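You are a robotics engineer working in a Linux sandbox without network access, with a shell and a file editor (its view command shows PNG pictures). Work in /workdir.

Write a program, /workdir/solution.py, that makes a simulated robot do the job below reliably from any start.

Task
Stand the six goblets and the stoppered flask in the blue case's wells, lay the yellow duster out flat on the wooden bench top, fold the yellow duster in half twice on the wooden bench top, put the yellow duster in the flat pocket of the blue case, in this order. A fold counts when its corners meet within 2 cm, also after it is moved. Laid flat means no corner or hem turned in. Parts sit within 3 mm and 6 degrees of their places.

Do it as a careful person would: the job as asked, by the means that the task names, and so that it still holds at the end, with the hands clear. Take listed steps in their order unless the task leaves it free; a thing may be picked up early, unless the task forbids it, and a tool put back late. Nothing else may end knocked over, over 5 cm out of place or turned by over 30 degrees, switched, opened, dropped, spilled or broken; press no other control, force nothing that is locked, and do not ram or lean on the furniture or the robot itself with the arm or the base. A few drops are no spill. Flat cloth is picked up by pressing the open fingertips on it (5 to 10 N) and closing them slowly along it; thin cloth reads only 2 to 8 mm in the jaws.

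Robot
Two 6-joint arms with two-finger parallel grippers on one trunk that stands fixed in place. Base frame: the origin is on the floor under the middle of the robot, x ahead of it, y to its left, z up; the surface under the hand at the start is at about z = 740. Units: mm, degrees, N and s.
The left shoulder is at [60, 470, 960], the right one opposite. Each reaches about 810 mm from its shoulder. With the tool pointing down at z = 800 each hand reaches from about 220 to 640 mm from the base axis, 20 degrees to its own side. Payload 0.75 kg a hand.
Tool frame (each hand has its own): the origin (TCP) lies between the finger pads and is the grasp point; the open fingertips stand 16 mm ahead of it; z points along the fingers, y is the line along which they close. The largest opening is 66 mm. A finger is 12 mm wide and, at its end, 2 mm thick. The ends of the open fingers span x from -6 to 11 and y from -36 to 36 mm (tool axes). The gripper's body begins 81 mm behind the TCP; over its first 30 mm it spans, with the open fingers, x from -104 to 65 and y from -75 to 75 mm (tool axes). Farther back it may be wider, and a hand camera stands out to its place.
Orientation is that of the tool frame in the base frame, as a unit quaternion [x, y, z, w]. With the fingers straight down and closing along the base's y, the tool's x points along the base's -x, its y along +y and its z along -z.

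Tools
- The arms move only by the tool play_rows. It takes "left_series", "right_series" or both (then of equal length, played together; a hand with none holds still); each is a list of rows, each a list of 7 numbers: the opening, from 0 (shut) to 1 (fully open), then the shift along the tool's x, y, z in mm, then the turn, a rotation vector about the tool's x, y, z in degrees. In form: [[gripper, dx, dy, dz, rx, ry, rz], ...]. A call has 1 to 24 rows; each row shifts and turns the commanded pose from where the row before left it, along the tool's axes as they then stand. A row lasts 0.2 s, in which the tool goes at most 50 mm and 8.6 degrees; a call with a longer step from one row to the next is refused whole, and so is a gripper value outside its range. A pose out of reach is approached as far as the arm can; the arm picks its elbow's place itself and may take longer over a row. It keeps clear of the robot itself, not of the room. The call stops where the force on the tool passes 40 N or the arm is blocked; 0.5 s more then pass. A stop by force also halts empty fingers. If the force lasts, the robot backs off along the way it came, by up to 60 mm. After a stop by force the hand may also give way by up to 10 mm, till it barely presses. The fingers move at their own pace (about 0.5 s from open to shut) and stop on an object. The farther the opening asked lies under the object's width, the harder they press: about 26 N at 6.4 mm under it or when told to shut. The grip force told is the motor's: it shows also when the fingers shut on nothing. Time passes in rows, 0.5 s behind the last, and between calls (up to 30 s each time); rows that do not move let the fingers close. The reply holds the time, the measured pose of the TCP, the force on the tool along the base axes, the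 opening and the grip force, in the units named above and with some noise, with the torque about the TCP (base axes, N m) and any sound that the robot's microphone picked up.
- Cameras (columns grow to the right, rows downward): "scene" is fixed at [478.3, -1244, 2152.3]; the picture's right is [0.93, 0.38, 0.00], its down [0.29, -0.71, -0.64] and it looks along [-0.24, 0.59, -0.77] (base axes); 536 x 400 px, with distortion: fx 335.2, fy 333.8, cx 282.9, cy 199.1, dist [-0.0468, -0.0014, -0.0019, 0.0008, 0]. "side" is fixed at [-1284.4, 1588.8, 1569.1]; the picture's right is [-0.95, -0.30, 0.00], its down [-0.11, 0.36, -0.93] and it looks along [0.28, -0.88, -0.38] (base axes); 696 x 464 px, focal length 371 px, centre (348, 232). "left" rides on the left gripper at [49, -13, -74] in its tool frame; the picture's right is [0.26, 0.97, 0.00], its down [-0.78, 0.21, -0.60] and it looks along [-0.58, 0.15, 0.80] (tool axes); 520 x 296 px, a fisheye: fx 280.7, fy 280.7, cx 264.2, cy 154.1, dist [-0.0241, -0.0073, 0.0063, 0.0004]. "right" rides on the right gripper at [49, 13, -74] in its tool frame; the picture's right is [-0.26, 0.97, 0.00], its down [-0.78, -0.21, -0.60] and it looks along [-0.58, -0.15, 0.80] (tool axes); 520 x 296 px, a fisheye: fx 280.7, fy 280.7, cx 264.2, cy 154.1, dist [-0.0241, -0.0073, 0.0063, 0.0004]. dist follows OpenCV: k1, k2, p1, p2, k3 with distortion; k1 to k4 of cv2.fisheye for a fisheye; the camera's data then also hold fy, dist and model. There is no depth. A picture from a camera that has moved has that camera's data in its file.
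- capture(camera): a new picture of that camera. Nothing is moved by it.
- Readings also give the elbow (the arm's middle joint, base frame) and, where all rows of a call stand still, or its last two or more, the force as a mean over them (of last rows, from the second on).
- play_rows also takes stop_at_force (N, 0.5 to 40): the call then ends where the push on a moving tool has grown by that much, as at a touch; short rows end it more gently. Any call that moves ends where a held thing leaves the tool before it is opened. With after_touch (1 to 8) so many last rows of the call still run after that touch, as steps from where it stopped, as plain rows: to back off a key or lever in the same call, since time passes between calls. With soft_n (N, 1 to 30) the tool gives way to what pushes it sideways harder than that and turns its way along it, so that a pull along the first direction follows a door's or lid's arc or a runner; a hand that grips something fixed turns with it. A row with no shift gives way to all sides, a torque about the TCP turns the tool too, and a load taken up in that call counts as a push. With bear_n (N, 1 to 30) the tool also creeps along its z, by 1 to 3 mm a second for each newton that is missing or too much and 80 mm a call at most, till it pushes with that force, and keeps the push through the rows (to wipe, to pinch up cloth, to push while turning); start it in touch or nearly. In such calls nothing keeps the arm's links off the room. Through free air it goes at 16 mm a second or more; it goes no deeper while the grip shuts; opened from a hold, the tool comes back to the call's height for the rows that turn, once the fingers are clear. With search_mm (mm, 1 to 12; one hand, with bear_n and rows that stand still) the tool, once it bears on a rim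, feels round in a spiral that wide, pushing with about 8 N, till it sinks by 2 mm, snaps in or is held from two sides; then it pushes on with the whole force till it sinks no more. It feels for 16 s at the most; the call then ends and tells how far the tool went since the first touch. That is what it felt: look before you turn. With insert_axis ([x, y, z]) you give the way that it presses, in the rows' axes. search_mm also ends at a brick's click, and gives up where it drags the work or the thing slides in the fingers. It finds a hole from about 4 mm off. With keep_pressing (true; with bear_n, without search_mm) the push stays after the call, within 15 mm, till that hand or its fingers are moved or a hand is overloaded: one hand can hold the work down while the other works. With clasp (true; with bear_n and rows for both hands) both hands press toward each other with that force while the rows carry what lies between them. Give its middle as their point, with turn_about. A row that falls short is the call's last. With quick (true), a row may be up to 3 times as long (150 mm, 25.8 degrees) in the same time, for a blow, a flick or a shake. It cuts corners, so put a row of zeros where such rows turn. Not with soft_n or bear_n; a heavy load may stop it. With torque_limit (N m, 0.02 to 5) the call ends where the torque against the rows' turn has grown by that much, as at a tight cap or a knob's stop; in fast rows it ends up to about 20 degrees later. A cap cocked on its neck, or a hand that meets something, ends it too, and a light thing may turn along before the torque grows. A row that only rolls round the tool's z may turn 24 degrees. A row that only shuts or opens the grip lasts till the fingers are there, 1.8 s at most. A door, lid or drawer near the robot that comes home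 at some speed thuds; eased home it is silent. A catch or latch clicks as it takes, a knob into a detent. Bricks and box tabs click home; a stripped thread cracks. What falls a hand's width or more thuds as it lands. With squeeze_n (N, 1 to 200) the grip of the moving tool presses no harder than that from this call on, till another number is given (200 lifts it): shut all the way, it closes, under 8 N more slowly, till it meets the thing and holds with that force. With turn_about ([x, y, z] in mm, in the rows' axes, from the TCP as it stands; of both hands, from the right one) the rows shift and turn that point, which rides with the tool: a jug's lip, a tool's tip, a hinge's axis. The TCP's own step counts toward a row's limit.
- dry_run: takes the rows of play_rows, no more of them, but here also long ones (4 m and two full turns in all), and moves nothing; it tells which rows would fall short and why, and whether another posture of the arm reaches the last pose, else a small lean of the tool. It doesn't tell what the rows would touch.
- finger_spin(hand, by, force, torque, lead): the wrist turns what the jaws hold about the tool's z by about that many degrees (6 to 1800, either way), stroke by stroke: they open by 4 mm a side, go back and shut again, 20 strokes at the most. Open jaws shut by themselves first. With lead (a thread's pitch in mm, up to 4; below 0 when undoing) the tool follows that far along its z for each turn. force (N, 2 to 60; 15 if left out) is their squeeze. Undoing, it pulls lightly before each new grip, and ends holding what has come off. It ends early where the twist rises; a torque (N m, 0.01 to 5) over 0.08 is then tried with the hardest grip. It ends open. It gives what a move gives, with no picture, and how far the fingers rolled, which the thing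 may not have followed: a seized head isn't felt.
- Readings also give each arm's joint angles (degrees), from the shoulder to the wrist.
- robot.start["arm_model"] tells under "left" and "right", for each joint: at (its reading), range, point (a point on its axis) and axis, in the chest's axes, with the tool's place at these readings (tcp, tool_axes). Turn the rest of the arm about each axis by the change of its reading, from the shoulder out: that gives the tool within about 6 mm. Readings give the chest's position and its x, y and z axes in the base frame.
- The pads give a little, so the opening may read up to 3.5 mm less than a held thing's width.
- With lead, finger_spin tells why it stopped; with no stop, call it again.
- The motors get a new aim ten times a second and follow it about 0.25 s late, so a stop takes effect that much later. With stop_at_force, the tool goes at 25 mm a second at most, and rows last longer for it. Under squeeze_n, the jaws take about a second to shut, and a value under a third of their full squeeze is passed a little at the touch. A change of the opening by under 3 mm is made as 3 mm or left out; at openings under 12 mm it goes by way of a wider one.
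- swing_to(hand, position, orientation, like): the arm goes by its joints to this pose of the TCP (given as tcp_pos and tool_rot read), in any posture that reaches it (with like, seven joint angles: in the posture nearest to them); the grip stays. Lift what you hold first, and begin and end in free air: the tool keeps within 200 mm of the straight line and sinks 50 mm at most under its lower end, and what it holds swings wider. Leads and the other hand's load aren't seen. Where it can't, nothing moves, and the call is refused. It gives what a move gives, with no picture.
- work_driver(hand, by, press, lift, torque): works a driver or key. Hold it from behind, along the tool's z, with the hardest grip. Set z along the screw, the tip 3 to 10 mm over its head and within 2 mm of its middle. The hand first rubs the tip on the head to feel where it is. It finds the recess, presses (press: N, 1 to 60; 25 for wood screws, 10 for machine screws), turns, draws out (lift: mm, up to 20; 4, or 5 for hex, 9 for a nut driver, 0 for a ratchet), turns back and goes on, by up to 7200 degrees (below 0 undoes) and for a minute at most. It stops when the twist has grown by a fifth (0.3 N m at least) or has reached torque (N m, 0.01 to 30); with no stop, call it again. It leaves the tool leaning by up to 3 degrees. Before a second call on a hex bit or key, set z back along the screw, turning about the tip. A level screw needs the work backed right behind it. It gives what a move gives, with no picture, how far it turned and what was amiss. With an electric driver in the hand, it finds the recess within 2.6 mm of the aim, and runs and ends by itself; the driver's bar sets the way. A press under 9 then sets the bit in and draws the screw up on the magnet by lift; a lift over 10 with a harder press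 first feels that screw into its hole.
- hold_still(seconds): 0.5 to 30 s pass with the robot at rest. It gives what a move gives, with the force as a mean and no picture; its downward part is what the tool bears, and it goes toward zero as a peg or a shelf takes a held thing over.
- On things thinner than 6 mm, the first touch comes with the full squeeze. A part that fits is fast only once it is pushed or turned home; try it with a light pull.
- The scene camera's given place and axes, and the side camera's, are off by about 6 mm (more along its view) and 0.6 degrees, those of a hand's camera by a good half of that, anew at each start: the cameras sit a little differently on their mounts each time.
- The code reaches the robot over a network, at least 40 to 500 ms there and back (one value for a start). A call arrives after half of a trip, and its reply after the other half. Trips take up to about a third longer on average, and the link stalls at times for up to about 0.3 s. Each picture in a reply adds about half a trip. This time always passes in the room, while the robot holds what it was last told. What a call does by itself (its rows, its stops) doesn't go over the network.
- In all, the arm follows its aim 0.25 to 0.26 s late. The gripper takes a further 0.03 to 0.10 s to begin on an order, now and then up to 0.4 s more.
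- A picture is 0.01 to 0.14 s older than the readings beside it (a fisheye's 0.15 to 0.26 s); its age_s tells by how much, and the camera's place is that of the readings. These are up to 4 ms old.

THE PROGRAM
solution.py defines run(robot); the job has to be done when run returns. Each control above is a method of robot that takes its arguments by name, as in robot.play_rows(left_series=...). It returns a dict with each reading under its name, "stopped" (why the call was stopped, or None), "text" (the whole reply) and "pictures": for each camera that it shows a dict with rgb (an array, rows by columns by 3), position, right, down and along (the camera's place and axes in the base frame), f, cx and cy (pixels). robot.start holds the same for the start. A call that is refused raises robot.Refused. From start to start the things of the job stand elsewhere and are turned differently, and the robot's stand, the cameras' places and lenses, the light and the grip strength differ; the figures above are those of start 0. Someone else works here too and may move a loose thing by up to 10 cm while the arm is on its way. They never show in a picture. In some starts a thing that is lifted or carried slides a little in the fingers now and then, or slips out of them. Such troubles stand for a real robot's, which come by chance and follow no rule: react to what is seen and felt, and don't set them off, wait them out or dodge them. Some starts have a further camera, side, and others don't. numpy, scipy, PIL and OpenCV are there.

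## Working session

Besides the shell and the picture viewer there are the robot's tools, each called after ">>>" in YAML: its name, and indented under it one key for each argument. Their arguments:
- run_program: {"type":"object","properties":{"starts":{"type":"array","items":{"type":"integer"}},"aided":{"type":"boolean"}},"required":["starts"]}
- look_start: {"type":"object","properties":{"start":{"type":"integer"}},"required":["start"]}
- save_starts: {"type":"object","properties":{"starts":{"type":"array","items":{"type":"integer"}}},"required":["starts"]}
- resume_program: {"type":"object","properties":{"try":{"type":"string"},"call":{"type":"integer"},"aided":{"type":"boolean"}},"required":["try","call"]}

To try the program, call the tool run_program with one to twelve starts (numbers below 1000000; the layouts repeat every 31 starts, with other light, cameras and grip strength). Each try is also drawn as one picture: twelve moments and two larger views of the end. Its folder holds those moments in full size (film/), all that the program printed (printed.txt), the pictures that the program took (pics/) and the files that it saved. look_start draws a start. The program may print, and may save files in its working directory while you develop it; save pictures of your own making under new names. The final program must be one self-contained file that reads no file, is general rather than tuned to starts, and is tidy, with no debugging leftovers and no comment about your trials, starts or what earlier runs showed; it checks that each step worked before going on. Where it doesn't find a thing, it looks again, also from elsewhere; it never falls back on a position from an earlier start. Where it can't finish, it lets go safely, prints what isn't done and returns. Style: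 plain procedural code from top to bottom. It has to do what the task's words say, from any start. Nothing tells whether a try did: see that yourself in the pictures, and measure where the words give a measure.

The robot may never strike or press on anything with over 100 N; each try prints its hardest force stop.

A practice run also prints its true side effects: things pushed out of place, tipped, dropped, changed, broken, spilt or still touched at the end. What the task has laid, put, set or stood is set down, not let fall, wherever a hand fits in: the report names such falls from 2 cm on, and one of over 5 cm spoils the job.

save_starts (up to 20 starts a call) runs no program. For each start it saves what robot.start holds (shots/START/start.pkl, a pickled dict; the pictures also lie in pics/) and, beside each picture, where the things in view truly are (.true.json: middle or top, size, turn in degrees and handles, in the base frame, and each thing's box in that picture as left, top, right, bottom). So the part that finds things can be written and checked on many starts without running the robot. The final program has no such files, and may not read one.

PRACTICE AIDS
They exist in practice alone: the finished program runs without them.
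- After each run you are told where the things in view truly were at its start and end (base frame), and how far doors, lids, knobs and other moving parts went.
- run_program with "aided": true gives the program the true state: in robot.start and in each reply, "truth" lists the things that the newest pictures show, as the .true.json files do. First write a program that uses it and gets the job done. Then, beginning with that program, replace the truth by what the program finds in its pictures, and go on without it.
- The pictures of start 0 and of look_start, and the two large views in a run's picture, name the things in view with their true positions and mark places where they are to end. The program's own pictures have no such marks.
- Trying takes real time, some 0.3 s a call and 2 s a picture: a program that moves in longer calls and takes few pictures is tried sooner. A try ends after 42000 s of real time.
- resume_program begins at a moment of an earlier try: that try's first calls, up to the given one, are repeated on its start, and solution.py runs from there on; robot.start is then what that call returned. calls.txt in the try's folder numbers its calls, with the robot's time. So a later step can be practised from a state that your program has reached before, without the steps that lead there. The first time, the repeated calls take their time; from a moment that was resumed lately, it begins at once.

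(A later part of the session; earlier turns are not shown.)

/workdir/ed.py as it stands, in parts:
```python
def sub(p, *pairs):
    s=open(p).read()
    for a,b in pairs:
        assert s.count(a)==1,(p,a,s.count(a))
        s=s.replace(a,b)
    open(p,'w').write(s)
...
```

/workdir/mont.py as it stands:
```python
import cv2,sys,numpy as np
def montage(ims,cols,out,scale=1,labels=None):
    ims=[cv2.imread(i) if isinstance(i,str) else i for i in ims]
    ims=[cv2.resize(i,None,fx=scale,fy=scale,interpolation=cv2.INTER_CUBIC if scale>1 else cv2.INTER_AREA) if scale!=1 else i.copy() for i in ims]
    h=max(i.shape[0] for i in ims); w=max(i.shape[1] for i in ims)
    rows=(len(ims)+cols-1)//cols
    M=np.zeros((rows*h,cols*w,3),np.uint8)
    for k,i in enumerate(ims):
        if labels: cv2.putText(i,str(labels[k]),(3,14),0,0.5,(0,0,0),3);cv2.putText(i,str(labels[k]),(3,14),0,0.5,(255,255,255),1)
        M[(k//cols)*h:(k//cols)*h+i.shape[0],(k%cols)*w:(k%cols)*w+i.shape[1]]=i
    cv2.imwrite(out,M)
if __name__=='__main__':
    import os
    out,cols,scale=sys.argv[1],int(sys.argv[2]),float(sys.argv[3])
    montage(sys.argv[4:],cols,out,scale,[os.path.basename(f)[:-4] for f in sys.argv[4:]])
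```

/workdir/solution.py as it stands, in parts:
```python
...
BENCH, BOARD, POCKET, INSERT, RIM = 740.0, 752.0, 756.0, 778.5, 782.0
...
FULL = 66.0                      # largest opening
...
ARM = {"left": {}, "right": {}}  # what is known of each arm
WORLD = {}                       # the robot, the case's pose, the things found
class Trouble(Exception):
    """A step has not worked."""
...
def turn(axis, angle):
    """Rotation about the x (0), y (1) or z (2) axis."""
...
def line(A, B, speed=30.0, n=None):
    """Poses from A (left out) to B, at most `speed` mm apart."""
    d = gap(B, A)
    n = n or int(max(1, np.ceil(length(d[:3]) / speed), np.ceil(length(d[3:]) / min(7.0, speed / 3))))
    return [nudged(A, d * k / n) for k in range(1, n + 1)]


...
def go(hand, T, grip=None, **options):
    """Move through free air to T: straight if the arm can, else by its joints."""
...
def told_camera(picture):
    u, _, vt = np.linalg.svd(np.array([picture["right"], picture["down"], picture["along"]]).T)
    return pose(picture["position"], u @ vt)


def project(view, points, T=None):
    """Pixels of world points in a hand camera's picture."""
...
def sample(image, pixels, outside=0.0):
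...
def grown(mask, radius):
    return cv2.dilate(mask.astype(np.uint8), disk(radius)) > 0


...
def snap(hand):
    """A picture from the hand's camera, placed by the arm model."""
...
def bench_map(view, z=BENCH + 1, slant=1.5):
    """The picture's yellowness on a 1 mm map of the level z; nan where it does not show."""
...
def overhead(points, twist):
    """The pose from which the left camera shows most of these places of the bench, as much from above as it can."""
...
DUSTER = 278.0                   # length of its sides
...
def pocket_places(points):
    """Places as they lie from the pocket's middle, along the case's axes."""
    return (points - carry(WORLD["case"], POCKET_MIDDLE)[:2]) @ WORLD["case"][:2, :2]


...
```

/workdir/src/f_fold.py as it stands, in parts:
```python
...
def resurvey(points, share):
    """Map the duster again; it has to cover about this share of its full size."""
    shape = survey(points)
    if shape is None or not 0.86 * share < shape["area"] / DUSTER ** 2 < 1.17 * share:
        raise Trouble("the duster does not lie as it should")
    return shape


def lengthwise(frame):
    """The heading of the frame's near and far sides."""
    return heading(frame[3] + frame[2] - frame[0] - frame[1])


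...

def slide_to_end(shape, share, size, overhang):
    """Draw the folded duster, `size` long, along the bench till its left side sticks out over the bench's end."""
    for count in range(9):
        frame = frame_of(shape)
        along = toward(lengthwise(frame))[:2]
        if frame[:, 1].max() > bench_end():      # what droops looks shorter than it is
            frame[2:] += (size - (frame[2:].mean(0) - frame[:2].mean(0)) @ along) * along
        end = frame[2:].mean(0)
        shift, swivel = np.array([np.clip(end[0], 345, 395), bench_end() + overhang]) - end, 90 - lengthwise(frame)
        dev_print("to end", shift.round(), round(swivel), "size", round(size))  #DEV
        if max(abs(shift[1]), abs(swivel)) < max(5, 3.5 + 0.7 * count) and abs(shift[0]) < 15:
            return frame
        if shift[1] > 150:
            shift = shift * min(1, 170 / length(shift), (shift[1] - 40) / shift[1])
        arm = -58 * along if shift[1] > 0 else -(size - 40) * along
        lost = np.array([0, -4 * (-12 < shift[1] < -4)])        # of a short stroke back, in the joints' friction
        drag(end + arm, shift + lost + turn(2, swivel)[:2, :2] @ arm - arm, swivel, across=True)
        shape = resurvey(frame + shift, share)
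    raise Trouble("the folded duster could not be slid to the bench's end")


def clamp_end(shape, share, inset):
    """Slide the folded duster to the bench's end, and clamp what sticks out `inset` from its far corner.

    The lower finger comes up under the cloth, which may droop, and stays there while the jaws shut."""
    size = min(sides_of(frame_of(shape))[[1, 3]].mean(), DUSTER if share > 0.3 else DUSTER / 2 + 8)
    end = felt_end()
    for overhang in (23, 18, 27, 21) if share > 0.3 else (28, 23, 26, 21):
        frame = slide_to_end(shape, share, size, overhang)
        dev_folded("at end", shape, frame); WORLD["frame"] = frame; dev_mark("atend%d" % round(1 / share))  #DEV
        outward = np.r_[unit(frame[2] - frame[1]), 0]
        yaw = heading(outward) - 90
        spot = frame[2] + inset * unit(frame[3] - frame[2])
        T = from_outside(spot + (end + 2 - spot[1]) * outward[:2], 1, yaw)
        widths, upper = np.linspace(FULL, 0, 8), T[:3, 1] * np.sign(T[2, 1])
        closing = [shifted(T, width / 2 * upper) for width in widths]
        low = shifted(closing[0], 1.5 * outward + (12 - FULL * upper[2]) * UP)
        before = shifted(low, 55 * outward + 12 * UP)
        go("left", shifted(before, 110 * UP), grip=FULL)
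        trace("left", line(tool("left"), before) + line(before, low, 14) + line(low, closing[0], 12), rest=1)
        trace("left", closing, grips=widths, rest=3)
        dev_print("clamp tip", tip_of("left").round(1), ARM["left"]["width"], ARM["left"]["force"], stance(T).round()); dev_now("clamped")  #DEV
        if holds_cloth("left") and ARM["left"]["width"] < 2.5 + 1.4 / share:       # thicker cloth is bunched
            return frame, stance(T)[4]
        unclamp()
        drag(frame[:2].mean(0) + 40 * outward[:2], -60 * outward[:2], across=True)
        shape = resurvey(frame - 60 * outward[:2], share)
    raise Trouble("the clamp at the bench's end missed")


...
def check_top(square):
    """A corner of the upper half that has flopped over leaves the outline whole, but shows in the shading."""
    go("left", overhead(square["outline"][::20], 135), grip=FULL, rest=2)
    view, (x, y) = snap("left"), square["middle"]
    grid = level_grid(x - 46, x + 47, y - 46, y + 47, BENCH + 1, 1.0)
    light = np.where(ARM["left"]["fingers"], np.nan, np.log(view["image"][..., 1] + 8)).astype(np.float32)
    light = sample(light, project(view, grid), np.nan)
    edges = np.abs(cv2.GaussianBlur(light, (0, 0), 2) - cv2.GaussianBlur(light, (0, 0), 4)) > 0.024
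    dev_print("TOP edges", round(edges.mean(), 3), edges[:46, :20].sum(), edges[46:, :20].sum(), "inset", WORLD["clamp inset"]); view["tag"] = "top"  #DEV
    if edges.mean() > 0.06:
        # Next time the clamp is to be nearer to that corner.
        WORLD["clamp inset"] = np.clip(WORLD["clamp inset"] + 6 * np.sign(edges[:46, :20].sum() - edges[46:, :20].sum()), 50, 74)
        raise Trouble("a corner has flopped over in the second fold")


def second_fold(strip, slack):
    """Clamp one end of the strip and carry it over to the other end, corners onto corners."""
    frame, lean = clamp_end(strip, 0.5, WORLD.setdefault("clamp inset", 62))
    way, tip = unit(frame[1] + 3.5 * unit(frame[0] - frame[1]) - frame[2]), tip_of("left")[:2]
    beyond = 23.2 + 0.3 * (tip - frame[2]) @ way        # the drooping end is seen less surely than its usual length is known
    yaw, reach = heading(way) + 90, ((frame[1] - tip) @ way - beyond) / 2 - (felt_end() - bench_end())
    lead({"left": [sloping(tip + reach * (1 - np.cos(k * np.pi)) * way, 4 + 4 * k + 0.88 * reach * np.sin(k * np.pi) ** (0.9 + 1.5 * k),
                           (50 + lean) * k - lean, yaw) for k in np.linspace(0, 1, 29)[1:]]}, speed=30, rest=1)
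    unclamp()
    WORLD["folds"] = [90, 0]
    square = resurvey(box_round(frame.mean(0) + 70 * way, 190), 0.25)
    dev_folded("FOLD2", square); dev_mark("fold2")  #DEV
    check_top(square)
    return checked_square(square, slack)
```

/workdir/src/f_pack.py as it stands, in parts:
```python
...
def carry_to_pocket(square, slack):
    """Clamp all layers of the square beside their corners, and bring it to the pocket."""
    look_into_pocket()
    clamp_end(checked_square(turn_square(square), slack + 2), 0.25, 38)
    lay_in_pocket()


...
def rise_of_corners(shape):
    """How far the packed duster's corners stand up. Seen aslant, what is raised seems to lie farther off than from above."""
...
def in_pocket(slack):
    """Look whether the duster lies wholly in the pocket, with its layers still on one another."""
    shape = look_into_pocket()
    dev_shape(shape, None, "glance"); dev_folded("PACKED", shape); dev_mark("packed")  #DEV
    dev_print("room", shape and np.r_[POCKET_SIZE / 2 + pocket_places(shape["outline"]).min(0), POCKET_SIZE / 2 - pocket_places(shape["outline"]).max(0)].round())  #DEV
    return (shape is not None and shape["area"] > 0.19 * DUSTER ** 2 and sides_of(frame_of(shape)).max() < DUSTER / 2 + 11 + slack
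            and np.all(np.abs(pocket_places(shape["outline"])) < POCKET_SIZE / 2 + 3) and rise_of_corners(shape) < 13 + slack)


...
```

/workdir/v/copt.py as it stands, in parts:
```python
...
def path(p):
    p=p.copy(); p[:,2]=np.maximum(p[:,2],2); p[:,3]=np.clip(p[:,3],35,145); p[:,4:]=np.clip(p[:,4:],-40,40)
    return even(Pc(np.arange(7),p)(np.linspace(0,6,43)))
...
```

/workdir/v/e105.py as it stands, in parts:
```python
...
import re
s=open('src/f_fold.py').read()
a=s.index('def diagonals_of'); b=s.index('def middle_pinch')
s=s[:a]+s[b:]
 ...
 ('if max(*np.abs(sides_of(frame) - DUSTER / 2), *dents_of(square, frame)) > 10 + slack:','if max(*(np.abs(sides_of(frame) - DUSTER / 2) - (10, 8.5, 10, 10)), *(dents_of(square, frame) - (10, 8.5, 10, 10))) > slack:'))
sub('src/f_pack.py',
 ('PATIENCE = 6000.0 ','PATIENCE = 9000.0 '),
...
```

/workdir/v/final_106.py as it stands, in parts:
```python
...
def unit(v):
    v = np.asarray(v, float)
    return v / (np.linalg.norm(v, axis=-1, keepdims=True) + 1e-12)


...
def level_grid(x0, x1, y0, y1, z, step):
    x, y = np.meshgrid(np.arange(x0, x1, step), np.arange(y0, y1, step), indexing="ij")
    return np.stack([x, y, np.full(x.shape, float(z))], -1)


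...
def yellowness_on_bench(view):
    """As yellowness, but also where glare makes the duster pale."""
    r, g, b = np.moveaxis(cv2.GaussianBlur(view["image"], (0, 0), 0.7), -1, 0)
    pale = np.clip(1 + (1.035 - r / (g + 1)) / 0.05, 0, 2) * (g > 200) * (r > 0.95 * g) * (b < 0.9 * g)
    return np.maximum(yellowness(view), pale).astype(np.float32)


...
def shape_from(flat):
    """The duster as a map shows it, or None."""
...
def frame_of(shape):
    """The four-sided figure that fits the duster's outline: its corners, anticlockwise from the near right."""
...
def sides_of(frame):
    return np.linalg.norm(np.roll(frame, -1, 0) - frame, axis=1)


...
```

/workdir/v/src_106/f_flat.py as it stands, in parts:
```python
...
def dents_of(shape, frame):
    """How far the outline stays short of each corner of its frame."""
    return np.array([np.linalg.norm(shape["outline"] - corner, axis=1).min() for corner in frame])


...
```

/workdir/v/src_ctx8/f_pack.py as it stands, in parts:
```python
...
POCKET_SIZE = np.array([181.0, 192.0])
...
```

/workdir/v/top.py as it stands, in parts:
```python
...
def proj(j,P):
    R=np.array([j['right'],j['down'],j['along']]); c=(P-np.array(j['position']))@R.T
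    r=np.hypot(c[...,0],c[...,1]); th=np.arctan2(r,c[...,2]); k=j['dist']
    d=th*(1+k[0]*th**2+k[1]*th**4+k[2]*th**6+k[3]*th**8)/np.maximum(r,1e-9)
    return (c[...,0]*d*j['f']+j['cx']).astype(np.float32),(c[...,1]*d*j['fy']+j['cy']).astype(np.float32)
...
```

View /workdir/v/o2.png

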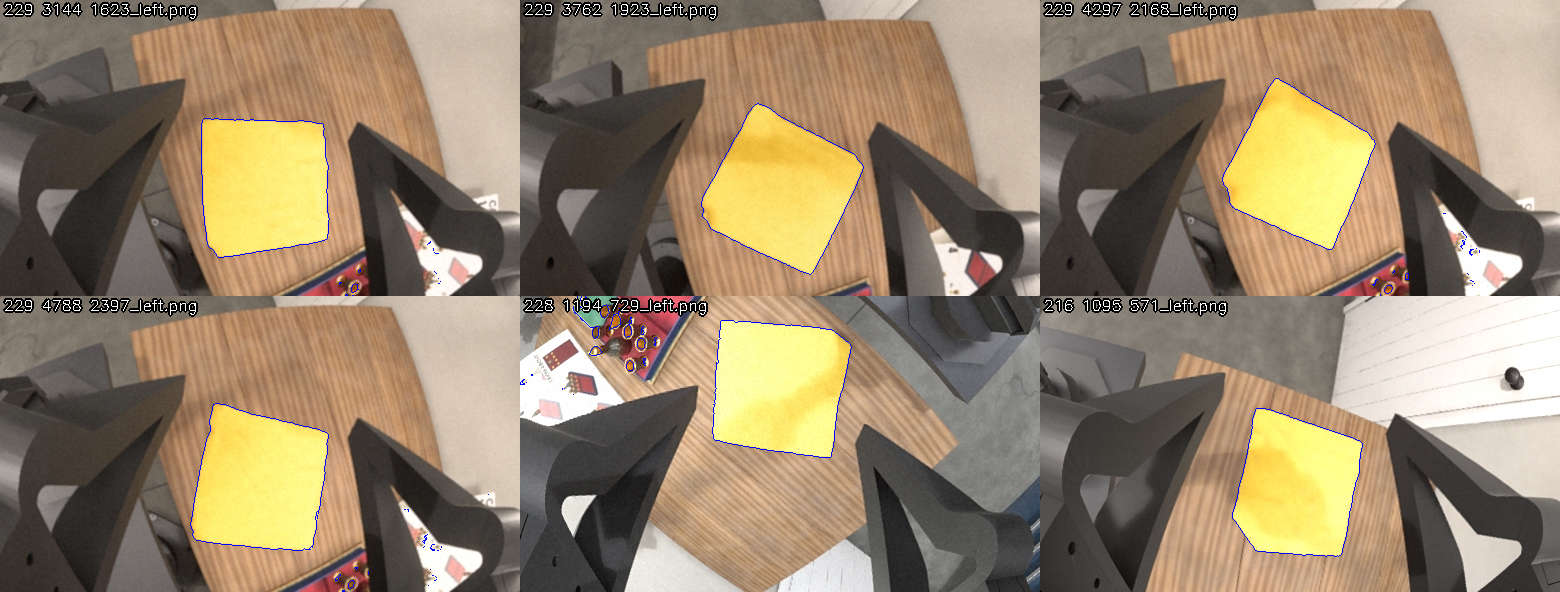

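```bash
cd /workdir && cat > v/st.py <<'E'
import sys,glob,os,cv2,json,numpy as np,pickle
sys.path.insert(0,'/workdir'); sys.path.insert(0,'/workdir/v')
import final_106 as S
from top import proj
from mont import montage
x0,y0=S.MAP_ORIGIN
G=S.level_grid(x0,x0+560,y0+200,y0+1000,742,1.0)
def load(f):
    im=cv2.imread(f)[...,::-1].astype(np.float32); j=json.load(open(f[:-3]+'json'))
    u,v=proj(j,G)
    flat=np.zeros(S.MAP_SHAPE,np.float32); flat[:560,200:1000]=cv2.remap(S.yellowness_on_bench(dict(image=im)),u,v,cv2.INTER_LINEAR)
    return im,j,S.shape_from(flat)
def band(im,j,o,a,b,A,B,s=2):
    P=o+np.arange(*A,1/s)[:,None,None]*a+np.arange(*B,1/s)[None,:,None]*b
    u,v=proj(j,np.concatenate([P,742+0*P[...,:1]],-1))
    return cv2.remap(im,u,v,cv2.INTER_CUBIC)
if __name__=='__main__':
    D={}
    for k,m,f,fr,t in pickle.load(open('v/pk.pkl','rb')):
        fs=sorted(glob.glob(f'runs/{k}/pics/*_left.png'),key=lambda f:int(os.path.basename(f).split('_')[0]))
        strips,squares=[],[]
        for f in fs[-2:-24:-1]:
            im,j,sh=load(f)
            z=j['position'][2]
            if sh is None: continue
            if z<960 and strips: break
            if 35000<sh['area']<44000: strips.insert(0,f)
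            elif 17000<sh['area']<23000 and not strips: squares.insert(0,f)
        D[k]=(m,strips,squares,t)
    pickle.dump(D,open('v/st.pkl','wb'))
    ims=[];lab=[]
    for k,(m,strips,squares,t) in list(D.items())[-14:]+list(D.items())[:4]:
        if not strips: continue
        im,j,sh=load(strips[0]); fr=S.frame_of(sh)
        b=S.unit(fr[1]-fr[2]); a=np.array([b[1],-b[0]]); a*=np.sign(a@(fr[0]-fr[1]))
        w=band(im,j,fr[2],a,b,(-12,150),(-12,296),1.3)
        g=np.log(w[...,1].clip(1)+8); g=(g-np.median(g))*500+150
        ims.append(cv2.cvtColor(g.clip(0,255).astype(np.uint8),cv2.COLOR_GRAY2BGR)); lab.append('%s %.0f %s'%(k[9:],m,S.sides_of(fr).round().astype(int)))
    montage(ims,4,'v/o.png',1,lab)
E
time python3 v/st.py
```

```text
real	0m15.562s
user	0m13.416s
sys	0m1.738s
```

View /workdir/v/o.png

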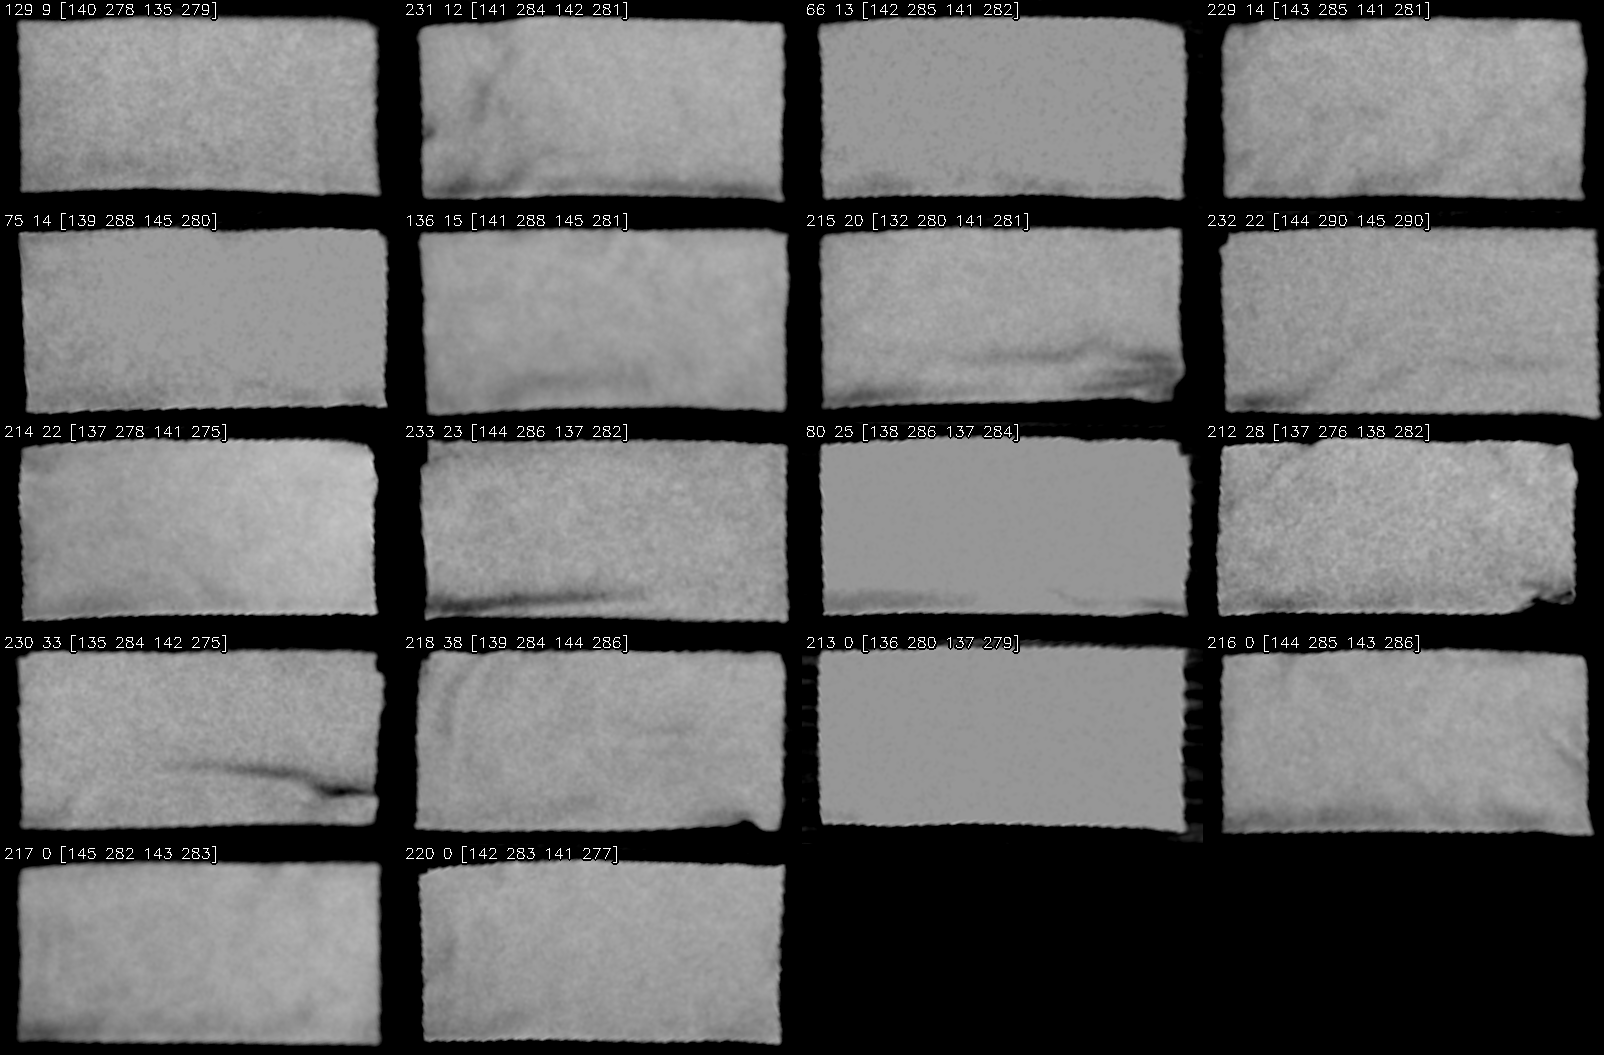

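```bash
cd /workdir && cat > v/st2.py <<'E'
import sys; sys.path.insert(0,'/workdir/v')
from st import *
def notch(sh,c,R):
    o=sh['outline']; near=o[np.linalg.norm(o-c,axis=1)<R]
    if not len(near): return 9
    loc=cv2.convexHull(np.vstack([near,sh['middle']]).astype(np.float32))
    return max(cv2.pointPolygonTest(loc,tuple(map(float,p)),True) for p in near)
D=pickle.load(open('v/st.pkl','rb')); O={}
for k,(m,strips,squares,t) in D.items():
    if not strips or not squares: print(k,'-'); continue
    im,j,sh=load(strips[0]); fr=S.frame_of(sh)
    b=S.unit(fr[1]-fr[2]); a=np.array([b[1],-b[0]]); a*=np.sign(a@(fr[0]-fr[1]))
    g=np.log(band(im,j,fr[2],a,b,(14,126),(12,266),1)[...,1].clip(1)+8)
    dog=cv2.GaussianBlur(g,(0,0),8,sigmaY=7)-cv2.GaussianBlur(g,(0,0),8,sigmaY=2)
    sq=[load(f)[2] for f in squares[:3]]; fq=[S.frame_of(s) for s in sq]
    O[k]=(m,{n:sh[n] for n in sh if n!='patch'},[{n:s[n] for n in s if n!='patch'} for s in sq])
    print(k[9:].rjust(3),'m %2.0f'%m,'S',S.sides_of(fr).round().astype(int),'d',S.dents_of(sh,fr).round().astype(int),'n22 %.1f %.1f'%tuple(notch(sh,c,22) for c in fr[1:3]),'n32 %.1f %.1f'%tuple(notch(sh,c,32) for c in fr[1:3]),'pleat %.0f'%(1000*dog.max()),
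      '| Q',S.sides_of(fq[1]).round().astype(int),'d %.0f'%S.dents_of(sq[1],fq[1])[1],'n',*['%.1f'%notch(s,f[1 if i<2 else 2],26) for i,(s,f) in enumerate(zip(sq,fq))])
pickle.dump(O,open('v/st2.pkl','wb'))
E
time python3 v/st2.py
```

```text
213 m  0 S [136 280 137 279] d [1 2 5 4] n22 0.6 0.5 n32 1.0 0.9 pleat 2 | Q [137 140 142 139] d 0 n 0.7 -0.0 0.8
216 m  0 S [144 285 143 286] d [1 8 6 2] n22 0.3 0.5 n32 0.5 0.5 pleat 23 | Q [143 141 139 143] d 3 n 0.2 0.2 0.6
217 m  0 S [145 282 143 283] d [4 3 7 3] n22 0.6 0.4 n32 0.7 0.7 pleat 19 | Q [138 136 139 136] d 1 n 0.5 0.7 0.5
220 m  0 S [142 283 141 277] d [ 0  4 10  2] n22 0.9 0.2 n32 0.9 0.4 pleat 10 | Q [136 139 142 139] d 1 n 1.4 0.8 0.9
221 m  0 S [141 274 134 268] d [ 3  6  6 15] n22 0.5 0.6 n32 0.8 0.6 pleat 163 | Q [138 134 136 132] d 8 n 1.5 2.0 1.3
222 m  0 S [139 276 121 277] d [3 5 6 3] n22 0.5 0.1 n32 0.6 0.3 pleat 215 | Q [139 137 139 138] d 6 n 0.5 0.6 0.6
223 m  0 S [145 283 143 282] d [1 3 8 1] n22 0.8 0.6 n32 0.8 0.7 pleat 15 | Q [138 141 141 143] d 1 n 0.7 0.6 0.7
125 m  5 S [148 287 144 287] d [1 5 8 1] n22 0.6 0.0 n32 0.6 0.9 pleat 20 | Q [151 148 143 144] d 8 n 0.3 1.0 0.5
228 m  5 S [131 270 133 272] d [2 4 5 3] n22 0.6 0.4 n32 1.5 0.6 pleat 7 | Q [145 140 135 140] d 4 n 0.7 0.7 0.5
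126 m  6 S [143 289 142 283] d [0 5 7 2] n22 0.3 0.5 n32 0.8 0.5 pleat 18 | Q [139 146 144 145] d 1 n 1.0 0.8 2.0
102_start72 -
135 m  7 S [146 285 141 280] d [0 5 8 1] n22 0.6 0.1 n32 0.7 0.5 pleat 15 | Q [144 147 141 143] d 4 n 0.6 0.6 0.4
226 m  7 S [142 281 140 280] d [1 4 8 3] n22 0.6 0.3 n32 0.6 0.8 pleat 14 | Q [142 143 140 139] d 4 n 1.0 0.8 0.7
227 m  8 S [142 285 142 283] d [0 6 8 2] n22 0.3 0.4 n32 0.5 0.6 pleat 25 | Q [145 143 145 141] d 3 n 0.4 0.9 0.7
225 m  9 S [147 294 144 289] d [4 3 7 3] n22 0.9 0.4 n32 1.3 0.4 pleat 12 | Q [140 140 139 137] d 2 n 0.7 0.8 0.9
 84 m  9 S [141 279 141 279] d [0 7 6 3] n22 0.5 0.5 n32 0.7 0.7 pleat 21 | Q [142 143 141 143] d 3 n 0.6 0.6 0.8
139 m  9 S [144 289 136 290] d [1 4 8 1] n22 0.6 0.3 n32 0.6 0.7 pleat 13 | Q [138 140 136 138] d 2 n 0.6 1.0 0.8
224 m  9 S [132 267 136 272] d [1 1 6 3] n22 0.7 0.1 n32 0.7 0.6 pleat 22 | Q [143 137 138 140] d 1 n 1.1 0.6 0.5
 82 m  9 S [137 287 134 288] d [5 7 5 3] n22 0.6 0.4 n32 0.6 0.7 pleat 12 | Q [142 140 139 143] d 3 n 0.5 0.5 1.0
132 m  9 S [147 292 143 290] d [2 5 9 3] n22 3.6 0.2 n32 3.7 0.4 pleat 8 | Q [140 143 141 140] d 2 n 0.8 1.0 0.7
129 m  9 S [140 278 135 279] d [2 8 4 1] n22 0.2 0.0 n32 0.6 0.7 pleat 11 | Q [140 142 137 139] d 3 n 0.7 0.6 0.8
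231 m 12 S [141 284 142 281] d [1 6 8 3] n22 0.1 0.5 n32 0.3 0.5 pleat 16 | Q [140 143 144 139] d 3 n 0.7 0.7 0.7
 66 m 13 S [142 285 141 282] d [ 3 11  6  2] n22 0.2 0.6 n32 0.6 0.6 pleat 16 | Q [136 146 145 141] d 3 n 1.3 0.3 1.8
229 m 14 S [143 285 141 281] d [3 9 9 3] n22 0.5 0.0 n32 0.5 0.3 pleat 16 | Q [141 142 139 139] d 6 n 0.8 1.3 0.4
 75 m 14 S [139 288 145 280] d [1 8 4 4] n22 0.1 0.6 n32 0.5 0.9 pleat 11 | Q [141 144 143 144] d 2 n 0.3 0.8 0.7
136 m 15 S [141 288 145 281] d [1 6 5 2] n22 0.3 0.1 n32 0.3 0.6 pleat 13 | Q [143 146 145 141] d 6 n 0.7 0.6 0.7
215 m 20 S [132 280 141 281] d [8 2 7 4] n22 0.5 0.5 n32 0.6 0.5 pleat 26 | Q [143 138 140 138] d 3 n 0.7 0.7 0.4
232 m 22 S [144 290 145 290] d [0 4 9 3] n22 0.5 0.1 n32 0.6 0.5 pleat 13 | Q [138 144 137 139] d 6 n 0.7 0.7 0.6
214 m 22 S [137 278 141 275] d [ 1 10  9  1] n22 0.2 0.4 n32 0.4 0.6 pleat 16 | Q [148 144 140 141] d 10 n 0.8 0.7 1.1
233 m 23 S [144 286 137 282] d [2 5 8 1] n22 0.4 1.7 n32 0.7 1.8 pleat 54 | Q [138 143 148 141] d 2 n 0.3 0.3 0.6
 80 m 25 S [138 286 137 284] d [ 4 11  6  2] n22 1.1 0.6 n32 1.2 0.8 pleat 23 | Q [137 140 142 131] d 4 n 1.6 0.6 1.7
212 m 28 S [137 276 138 282] d [11  7  6  4] n22 0.6 0.5 n32 1.2 0.5 pleat 58 | Q [131 136 139 140] d 2 n 0.5 0.7 0.3
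230 m 33 S [135 284 142 275] d [3 9 7 4] n22 1.7 0.2 n32 1.7 0.2 pleat 92 | Q [140 146 143 146] d 6 n 1.7 1.7 1.4
218 m 38 S [139 284 144 286] d [3 7 8 6] n22 0.4 0.4 n32 0.5 0.6 pleat 17 | Q [142 142 142 140] d 3 n 0.6 0.5 0.4
real	0m4.373s
user	0m4.148s
sys	0m0.577s
```

```bash
cd /workdir && cat > v/st3.py <<'E'
import sys; sys.path.insert(0,'/workdir/v')
from st import *
D=pickle.load(open('v/st.pkl','rb'))
def notch(sh,c,R):
    o=sh['outline']; near=o[np.linalg.norm(o-c,axis=1)<R]
    if not len(near): return 9
    loc=cv2.convexHull(np.vstack([near,sh['middle']]).astype(np.float32))
    return max(cv2.pointPolygonTest(loc,tuple(map(float,p)),True) for p in near)
for k,(m,strips,squares,t) in D.items():
    r=[]
    for f in strips[:4]:
        im,j,sh=load(f); fr=S.frame_of(sh)
        b=S.unit(fr[1]-fr[2]); a=np.array([b[1],-b[0]]); a*=np.sign(a@(fr[0]-fr[1]))
        g=cv2.GaussianBlur(np.log(band(im,j,fr.mean(0),a,b,(-66,67),(-126,127),1)[...,1].clip(1)+8),(0,0),8,sigmaY=1.5)
        r.append('%3.0f n %.1f %.1f d %2.0f %2.0f|'%(1000*(np.minimum(g[:-16],g[16:])-g[8:-8]).max(),notch(sh,fr[1],22),notch(sh,fr[2],22),*S.dents_of(sh,fr)[[0,3]]))
    print(k[9:].rjust(3),'m %2.0f'%m,*r)
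R=[r for r in pickle.load(open('v/f4.pkl','rb')) if 'PK' in r]
print([(int(r['PK']['m']),r['PK']['a']//100,int(r['PK']['d'][2]),r['F1']['d'][[0,3]].max().item()) for r in sorted(R,key=lambda r:r['PK']['m'])])
E
python3 v/st3.py; sed -n '/^def snap/,/^$/p;/^def sample/,/^$/p;/^def level_grid/,/^$/p' src/*.py
```

```text
213 m  0   4 n 0.6 0.5 d  1  4|  13 n 1.3 0.5 d  1  1|  19 n 1.1 0.9 d  0  2|  11 n 1.0 0.2 d  1  1|
216 m  0  30 n 0.3 0.5 d  1  2|  25 n 0.6 0.5 d  2  1|  32 n 0.5 0.4 d  1  1|  37 n 0.5 0.6 d  1  1|
217 m  0  16 n 0.6 0.4 d  4  3|  16 n 0.5 0.3 d  1  0|  29 n 0.6 0.3 d  1  1|  35 n 0.7 0.4 d  1  0|
220 m  0  18 n 0.9 0.2 d  0  2|  17 n 1.0 0.5 d  1  0|  24 n 0.7 0.4 d  1  0|  22 n 0.7 0.3 d  0  2|
221 m  0 184 n 0.5 0.6 d  3 15| 136 n 0.9 0.5 d  3 10| 238 n 1.3 1.1 d  1  7| 108 n 1.4 0.6 d  5 13|
222 m  0  83 n 0.5 0.1 d  3  3| 138 n 1.1 0.2 d  1  1| 190 n 0.3 0.3 d  3  1| 180 n 0.5 0.7 d  2  1|
223 m  0  22 n 0.8 0.6 d  1  1|  17 n 0.4 0.1 d  1  1|  28 n 0.9 0.4 d  0  0|  28 n 0.3 1.0 d  1  1|
125 m  5  28 n 0.6 0.0 d  1  1|  29 n 0.0 0.5 d  2  1|  25 n 0.0 0.5 d  1  1|  38 n 0.7 0.5 d  1  1|
228 m  5   8 n 0.6 0.4 d  2  3|  28 n 0.5 0.1 d  1  1| 166 n 0.9 0.7 d  2  2|  48 n 0.6 0.6 d  1  0|
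126 m  6  30 n 0.3 0.5 d  0  2|  24 n 0.4 0.6 d  1  0|  49 n 1.0 0.6 d  1  1|  50 n 0.5 0.6 d  2  2|
 72 m  6 760 n 9.0 0.5 d 26 12|
135 m  7  24 n 0.6 0.1 d  0  1|  20 n 0.4 0.6 d  3  3|  24 n 0.4 0.5 d  2  2|  33 n 0.5 0.2 d  0  1|
226 m  7  19 n 0.6 0.3 d  1  3|  14 n 0.6 0.6 d  0  1|  20 n 0.7 0.6 d  1  1|  17 n 0.5 0.6 d  0  1|
227 m  8  26 n 0.3 0.4 d  0  2|  20 n 0.6 0.6 d  2  2|  21 n 0.4 0.5 d  1  1|  33 n 0.4 0.6 d  2  1|
225 m  9  18 n 0.9 0.4 d  4  3|  15 n 0.7 0.6 d  2  0|  22 n 0.7 0.6 d  3  0|  23 n 0.9 0.5 d  2  1|
 84 m  9  26 n 0.5 0.5 d  0  3| 175 n 0.4 0.6 d  3  1|  20 n 0.2 0.4 d  1  1|  16 n 0.5 0.6 d  2  0|
139 m  9  15 n 0.6 0.3 d  1  1|  28 n 0.4 0.6 d  2  1|  28 n 0.3 0.2 d  0  0|  28 n 0.6 0.4 d  1  1|
224 m  9  17 n 0.7 0.1 d  1  3|  29 n 0.7 0.3 d  0  0|  26 n 0.6 0.1 d  1  0|  35 n 0.7 0.7 d  0  0|
 82 m  9  23 n 0.6 0.4 d  5  3|  18 n 9.0 0.0 d  0  5|  36 n 0.5 0.6 d  4  1|  34 n 0.4 0.1 d  4  0|
132 m  9   9 n 3.6 0.2 d  2  3|  10 n 0.9 0.4 d  1  0|  14 n 0.6 0.4 d  2  0|  19 n 0.6 1.0 d  1  0|
129 m  9  18 n 0.2 0.0 d  2  1|  35 n 0.4 0.5 d  1  1| 725 n 0.3 0.7 d  2  1|  33 n 0.4 0.7 d  1  0|
231 m 12  27 n 0.1 0.5 d  1  3|  36 n 0.6 0.6 d  3  0|  51 n 0.3 0.5 d  2  0|  49 n -0.0 0.4 d  3  1|
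 66 m 13  11 n 0.2 0.6 d  3  2|  26 n 0.3 0.1 d  0  1|  34 n 0.3 0.7 d  1  1|  24 n 0.3 0.6 d  2  1|
229 m 14  17 n 0.5 0.0 d  3  3|  21 n 0.8 0.1 d  0  1|  33 n 0.4 0.3 d  0  1|  33 n 0.8 0.4 d  1  2|
 75 m 14  18 n 0.1 0.6 d  1  4|  11 n 0.5 0.7 d  0  2|  16 n 0.5 0.8 d  0  2|  22 n 0.4 0.6 d  0  2|
136 m 15  26 n 0.3 0.1 d  1  2|  22 n 0.9 0.6 d  2  0|  21 n 0.5 0.2 d  1  1|  38 n 0.6 0.6 d  1  1|
215 m 20  42 n 0.5 0.5 d  8  4|  93 n 0.6 0.4 d  7  1| 152 n 0.6 0.6 d  8  1| 110 n 0.6 0.4 d  7  0|
232 m 22  25 n 0.5 0.1 d  0  3|  20 n 1.0 0.9 d  2  1|  45 n 0.4 0.4 d  1  3|  38 n 0.5 1.4 d  0  0|
214 m 22  24 n 0.2 0.4 d  1  1|  25 n 0.6 0.2 d  2  1|  32 n 0.1 0.1 d  0  2|  34 n 0.2 0.6 d  0  2|
233 m 23  96 n 0.4 1.7 d  2  1| 113 n 0.5 4.8 d  1  5| 166 n 0.6 4.5 d  0  4| 166 n 0.6 3.7 d  0  3|
 80 m 25  41 n 1.1 0.6 d  4  2|  77 n 2.8 0.5 d  0  1|  61 n 2.9 0.6 d  2  1| 235 n 3.2 0.6 d  0  2|
212 m 28  31 n 0.6 0.5 d 11  4|  88 n 0.4 0.4 d  5  1|  32 n 0.5 0.5 d  8  3|  52 n 0.5 0.6 d  6  1|
230 m 33 158 n 1.7 0.2 d  3  4|  82 n 2.2 0.4 d  3  2| 136 n 2.2 0.4 d  1  1| 153 n 2.7 0.6 d  1  0|
218 m 38  23 n 0.4 0.4 d  3  6|  33 n 0.4 0.4 d  1  2|  32 n 0.6 0.4 d  3  3|  40 n 0.3 0.2 d  2  1|
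[(4, 190, 3, 2), (6, 164, 1, 2), (6, 189, 0, 6), (6, 151, 3, 1), (7, 188, 0, 2), (8, 179, 1, 3), (8, 154, 2, 2), (8, 164, 4, 3), (8, 167, 1, 1), (8, 167, 2, 1), (9, 179, 8, 5), (9, 166, 2, 2), (9, 164, 2, 2), (9, 180, 0, 2), (10, 196, 4, 8), (11, 189, 1, 2), (11, 164, 1, 2), (12, 192, 2, 4), (12, 173, 1, 2), (13, 174, 8, 2), (13, 172, 4, 3), (13, 171, 2, 1), (14, 187, 0, 3), (14, 190, 1, 12), (15, 180, 1, 2), (15, 176, 3, 11), (15, 193, 1, 1), (16, 178, 3, 4), (16, 189, 0, 4), (16, 166, 1, 2), (16, 176, 4, 3), (17, 191, 4, 3), (17, 169, 6, 6), (18, 190, 2, 2), (19, 192, 1, 1), (22, 177, 9, 5), (22, 171, 0, 5), (23, 169, 3, 3), (24, 192, 5, 4), (25, 177, 7, 5), (53, 197, 10, 4)]
def sample(image, pixels, outside=0.0):
    flat = np.asarray(pixels, np.float32).reshape(-1, 2)
    count = len(flat)
    grid = np.resize(flat, (count // 1024 + 1, 1024, 2))
    got = cv2.remap(image, grid[..., 0], grid[..., 1], cv2.INTER_LINEAR,
                    borderMode=cv2.BORDER_CONSTANT, borderValue=(outside,) * 4)
    return got.reshape(-1, *image.shape[2:])[:count].reshape(*np.shape(pixels)[:-1], *image.shape[2:])

def level_grid(x0, x1, y0, y1, z, step):
    x, y = np.meshgrid(np.arange(x0, x1, step), np.arange(y0, y1, step), indexing="ij")
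    return np.stack([x, y, np.full(x.shape, float(z))], -1)

def snap(hand):
    """A picture from the hand's camera, placed by the arm model."""
    view = dict(WORLD["robot"].capture(camera=hand)["pictures"][hand])
    arm = ARM[hand]
    q = joints_for(hand, told_camera(view) @ inverse(arm["mount"]), arm["q"])
    if q is None or np.abs(q - arm["q"]).max() > 3:
        q = arm["q"]
    view.update(hand=hand, q=q, width=arm["width"], image=view["rgb"].astype(np.float32),
                T=camera_model(hand, q)[0], fixed=False)
    view = dev_view(view)  #DEV
    return view
```

```bash
cd /workdir; cat > e.py <<'E'
from ed import sub
sub('src/f_fold.py',
 ('''def slide_to_end(shape, share, size, overhang):''','''def notch_at(shape, corner):
    """How deep the outline is stepped beside a corner, where one layer ends before another."""
    near = shape["outline"][(np.linalg.norm(shape["outline"] - corner, axis=1) < 22) & ~shape["doubtful"]]
    hull = cv2.convexHull(np.vstack([near, shape["middle"]]).astype(np.float32))
    return max((cv2.pointPolygonTest(hull, tuple(point), True) for point in near), default=0.0)


def look_over(shape):
    """A picture of the folded duster from as near as shows all of it, and the logarithm of its brightness."""
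    go("left", overhead(shape["outline"][::20], 135), grip=FULL, rest=2)
    view = snap("left")
    return view, np.where(ARM["left"]["fingers"], np.nan, np.log(view["image"][..., 1] + 8)).astype(np.float32)


def check_strip(strip, slack):
    """Seen from near, layers that end apart step the strip's outline, and a pleat in one of them shows as a dark line."""
    view, light = look_over(strip)
    strip = shape_from(bench_map(view)) or strip
    frame = frame_of(strip)
    grid = level_grid(-66, 67, -126, 127, BENCH + 2, 1.0) @ turn(2, lengthwise(frame) - 90).T + np.r_[frame.mean(0), 0]
    light = cv2.GaussianBlur(sample(light, project(view, grid), np.nan), (0, 0), 8, sigmaY=1.5)
    pleat = np.nan_to_num(np.minimum(light[:-16], light[16:]) - light[8:-8]).max()
    notch = max(notch_at(strip, corner) for corner in frame[1:3])
    if pleat > 0.062 * (1 + slack) or notch > 1.9 + slack:
        raise Trouble("the first fold shows a pleat or a step (%.0f %% darker, %.1f mm)" % (100 * pleat, notch))


def slide_to_end(shape, share, size, overhang, slack):'''),
 ('''        shape = resurvey(frame + shift, share)
''','''        shape = resurvey(frame + shift, share)
        if share > 0.3 and count == 0:
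            check_strip(shape, slack)
'''),
 ('def clamp_end(shape, share, inset):','def clamp_end(shape, share, inset, slack):'),
 ('frame = slide_to_end(shape, share, size, overhang)','frame = slide_to_end(shape, share, size, overhang, slack)'),
 ('WORLD.setdefault("clamp inset", 62))','WORLD.setdefault("clamp inset", 62), slack)'),
 ('''    go("left", overhead(square["outline"][::20], 135), grip=FULL, rest=2)
    view, (x, y) = snap("left"), square["middle"]
    grid = level_grid(x - 46, x + 47, y - 46, y + 47, BENCH + 1, 1.0)
    light = np.where(ARM["left"]["fingers"], np.nan, np.log(view["image"][..., 1] + 8)).astype(np.float32)
''','''    (view, light), (x, y) = look_over(square), square["middle"]
    grid = level_grid(x - 46, x + 47, y - 46, y + 47, BENCH + 1, 1.0)
'''))
sub('src/f_pack.py',
 ('slack + 2), 0.25, 38)','slack + 2), 0.25, 38, slack)'),
 ('''    return (shape is not None and shape["area"] > 0.19 * DUSTER ** 2 and sides_of(frame_of(shape)).max() < DUSTER / 2 + 11 + slack
            and np.all(np.abs(pocket_places(shape["outline"])) < POCKET_SIZE / 2 + 3) and rise_of_corners(shape) < 13 + slack)''',
  '''    if shape is None or shape["area"] < 0.19 * DUSTER ** 2 or np.any(np.abs(pocket_places(shape["outline"])) > POCKET_SIZE / 2 + 3):
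        return False
    frame = frame_of(shape)
    flaws = sides_of(frame).max() - DUSTER / 2 - 11, dents_of(shape, frame)[2] - 7.5, notch_at(shape, frame[2]) - 1.9
    return max(flaws) < slack and rise_of_corners(shape) < 13 + slack'''))
E
python3 e.py && rm e.py && python3 final.py && grep -n "clamp_end(\|slide_to_end(" solution.py && cat > v/st4.py <<'E'
import sys; sys.path.insert(0,'/workdir/v'); sys.path.insert(0,'/workdir')
import solution as S, pickle, cv2, json, numpy as np
D=pickle.load(open('v/st.pkl','rb')); P={k:f for k,m,f,fr,t in pickle.load(open('v/pk.pkl','rb'))}
def view_of(f):
    j=json.load(open(f[:-3]+'json')); im=cv2.imread(f)[...,::-1].astype(np.float32)
    j.update(hand='left',image=im,T=S.told_camera(j),fixed=False)
    S.ARM['left']['fingers']=S.grown(cv2.blur(im.max(2),(3,3))<60,3)
    return j
S.ARM.setdefault('left',{}); S.go=S.overhead=lambda *a,**k:None
S.pocket_places=lambda p:np.zeros(2); S.rise_of_corners=lambda s:0
for k,(m,strips,squares,t) in D.items():
    if len(strips)<2: continue
    v=view_of(strips[1]); S.snap=lambda h:v; r='ok'
    try: S.check_strip(S.shape_from(S.bench_map(v)),0)
    except S.Trouble as e: r=str(e)[-24:]
    v=view_of(squares[1]); S.WORLD['clamp inset']=62; q='ok'
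    try: S.check_top(S.shape_from(S.bench_map(v)))
    except S.Trouble as e: q='flop'
    v=view_of(P[k]); S.ARM['left']['fingers'][:]=False
    S.look_into_pocket=lambda:S.shape_from(S.bench_map(v,S.POCKET+4))
    print(k[9:],'m %.0f'%m,r,q,S.in_pocket(0))
E
python3 v/st4.py; for r in 103 104; do sed -n '60p;120p;200p' runs/${r}_start219/calls.txt; done
```

```text
unused: ['gripper_body']
twice: set()
  3199  21477 157298 solution.py
0
1978:def slide_to_end(shape, share, size, overhang, slack):
2000:def clamp_end(shape, share, inset, slack):
2007:        frame = slide_to_end(shape, share, size, overhang, slack)
2056:    frame, lean = clamp_end(strip, 0.5, WORLD.setdefault("clamp inset", 62), slack)
2108:    clamp_end(checked_square(turn_square(square), slack + 2), 0.25, 38, slack)
213 m 0 ok ok True
216 m 0 ok ok True
217 m 0 ok ok True
220 m 0 ok ok True
221 m 0 ep (13 % darker, 0.6 mm) ok True
222 m 0 ep (18 % darker, 0.9 mm) ok True
223 m 0 ok ok True
125 m 5 ok ok True
228 m 5 ok ok True
126 m 6 ok ok True
135 m 7 ok ok True
226 m 7 ok ok True
227 m 8 ok ok True
225 m 9 ok ok True
84 m 9 ok ok True
139 m 9 ok ok True
224 m 9 ok ok True
82 m 9 ok ok False
132 m 9 ok ok True
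129 m 9 ok ok True
231 m 12 ok ok True
66 m 13 ok ok True
229 m 14 ok ok True
75 m 14 ok ok True
136 m 15 ok ok True
215 m 20 tep (9 % darker, 0.6 mm) ok True
232 m 22 ok ok True
214 m 22 ok ok False
233 m 23 ep (11 % darker, 4.3 mm) ok True
80 m 25 tep (5 % darker, 2.2 mm) flop False
212 m 28 tep (9 % darker, 0.8 mm) ok True
230 m 33 tep (8 % darker, 2.6 mm) ok False
218 m 38 ok ok True
60 101.2 s play_rows
120 211.5 s play_rows
200 349.7 s capture
60 107.7 s capture
120 213.0 s play_rows
200 344.7 s capture
```

```bash
cd /workdir && cp solution.py v/final_107.py && cp -r src v/src_107
```

```text
(no output)
```

>>> run_program:
  starts: [258]

```text
start 258: the program ran to its end; ended at 1016 s after 510 calls; force stops 0; side effects: none; picture: runs/107_start258/film.png
truly, at the start (base frame, mm): small goblet middle [320.0, -225.0, 782.0], turned -90.0 degrees; small goblet middle [447.0, -221.0, 782.0], turned 29.0 degrees; small goblet middle [394.0, -347.0, 782.0], turned 39.0 degrees; small goblet middle [350.0, -282.0, 782.0], turned -166.0 degrees; small goblet middle [458.0, -311.0, 782.0], turned 89.0 degrees; small goblet middle [585.0, -356.0, 782.0], turned 30.0 degrees; engraved flask middle [550.0, -210.0, 805.0], turned 12.0 degrees; flask stopper middle [343.0, -353.0, 771.0], turned 18.0 degrees; yellow duster middle [537.0, 265.0, 760.0], its own corners [[469.0, 244.0, 741.0], [479.0, 316.0, 743.0], [641.0, 262.0, 741.0], [564.0, 185.0, 741.0]], 22% lying open; wooden bench top top [630.0, 60.0, 740.0], turned 90.0 degrees; flat pocket of the blue case top [385.0, -67.0, 756.0], turned 90.0 degrees; goblet set board middle [445.0, -160.0, 753.0], turned -90.0 degrees; blue presentation case middle [445.0, -67.0,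 767.0], turned -90.0 degrees
truly, at the end (base frame, mm): small goblet middle [500.0, -94.0, 798.0], turned -91.0 degrees; small goblet middle [559.0, 2.0, 798.0], turned -30.0 degrees; small goblet middle [558.0, -142.0, 798.0], turned 48.0 degrees; small goblet middle [500.0, -142.0, 798.0], turned 159.0 degrees; small goblet middle [500.0, -46.0, 798.0], turned 123.0 degrees; small goblet middle [501.0, 2.0, 798.0], turned 64.0 degrees; engraved flask middle [558.0, -71.0, 821.0], turned 13.0 degrees; flask stopper middle [558.0, -71.0, 883.0], turned -42.0 degrees; yellow duster middle [371.0, -65.0, 760.0], its own corners [[446.0, -7.0, 766.0], [439.0, -10.0, 764.0], [440.0, -14.0, 766.0], [445.0, -9.0, 764.0]], 26% lying open; wooden bench top top [630.0, 60.0, 740.0], turned 90.0 degrees; flat pocket of the blue case top [379.0, -70.0, 756.0], turned 90.0 degrees; goblet set board middle [445.0, -160.0, 753.0], turned -90.0 degrees
  364 s: The goblets and the stoppered flask stand in their wells.
  375 s: The duster covers 22 % of its size and is taken up.
  753 s: The duster lies flat.
 1012 s: The job is done.
```

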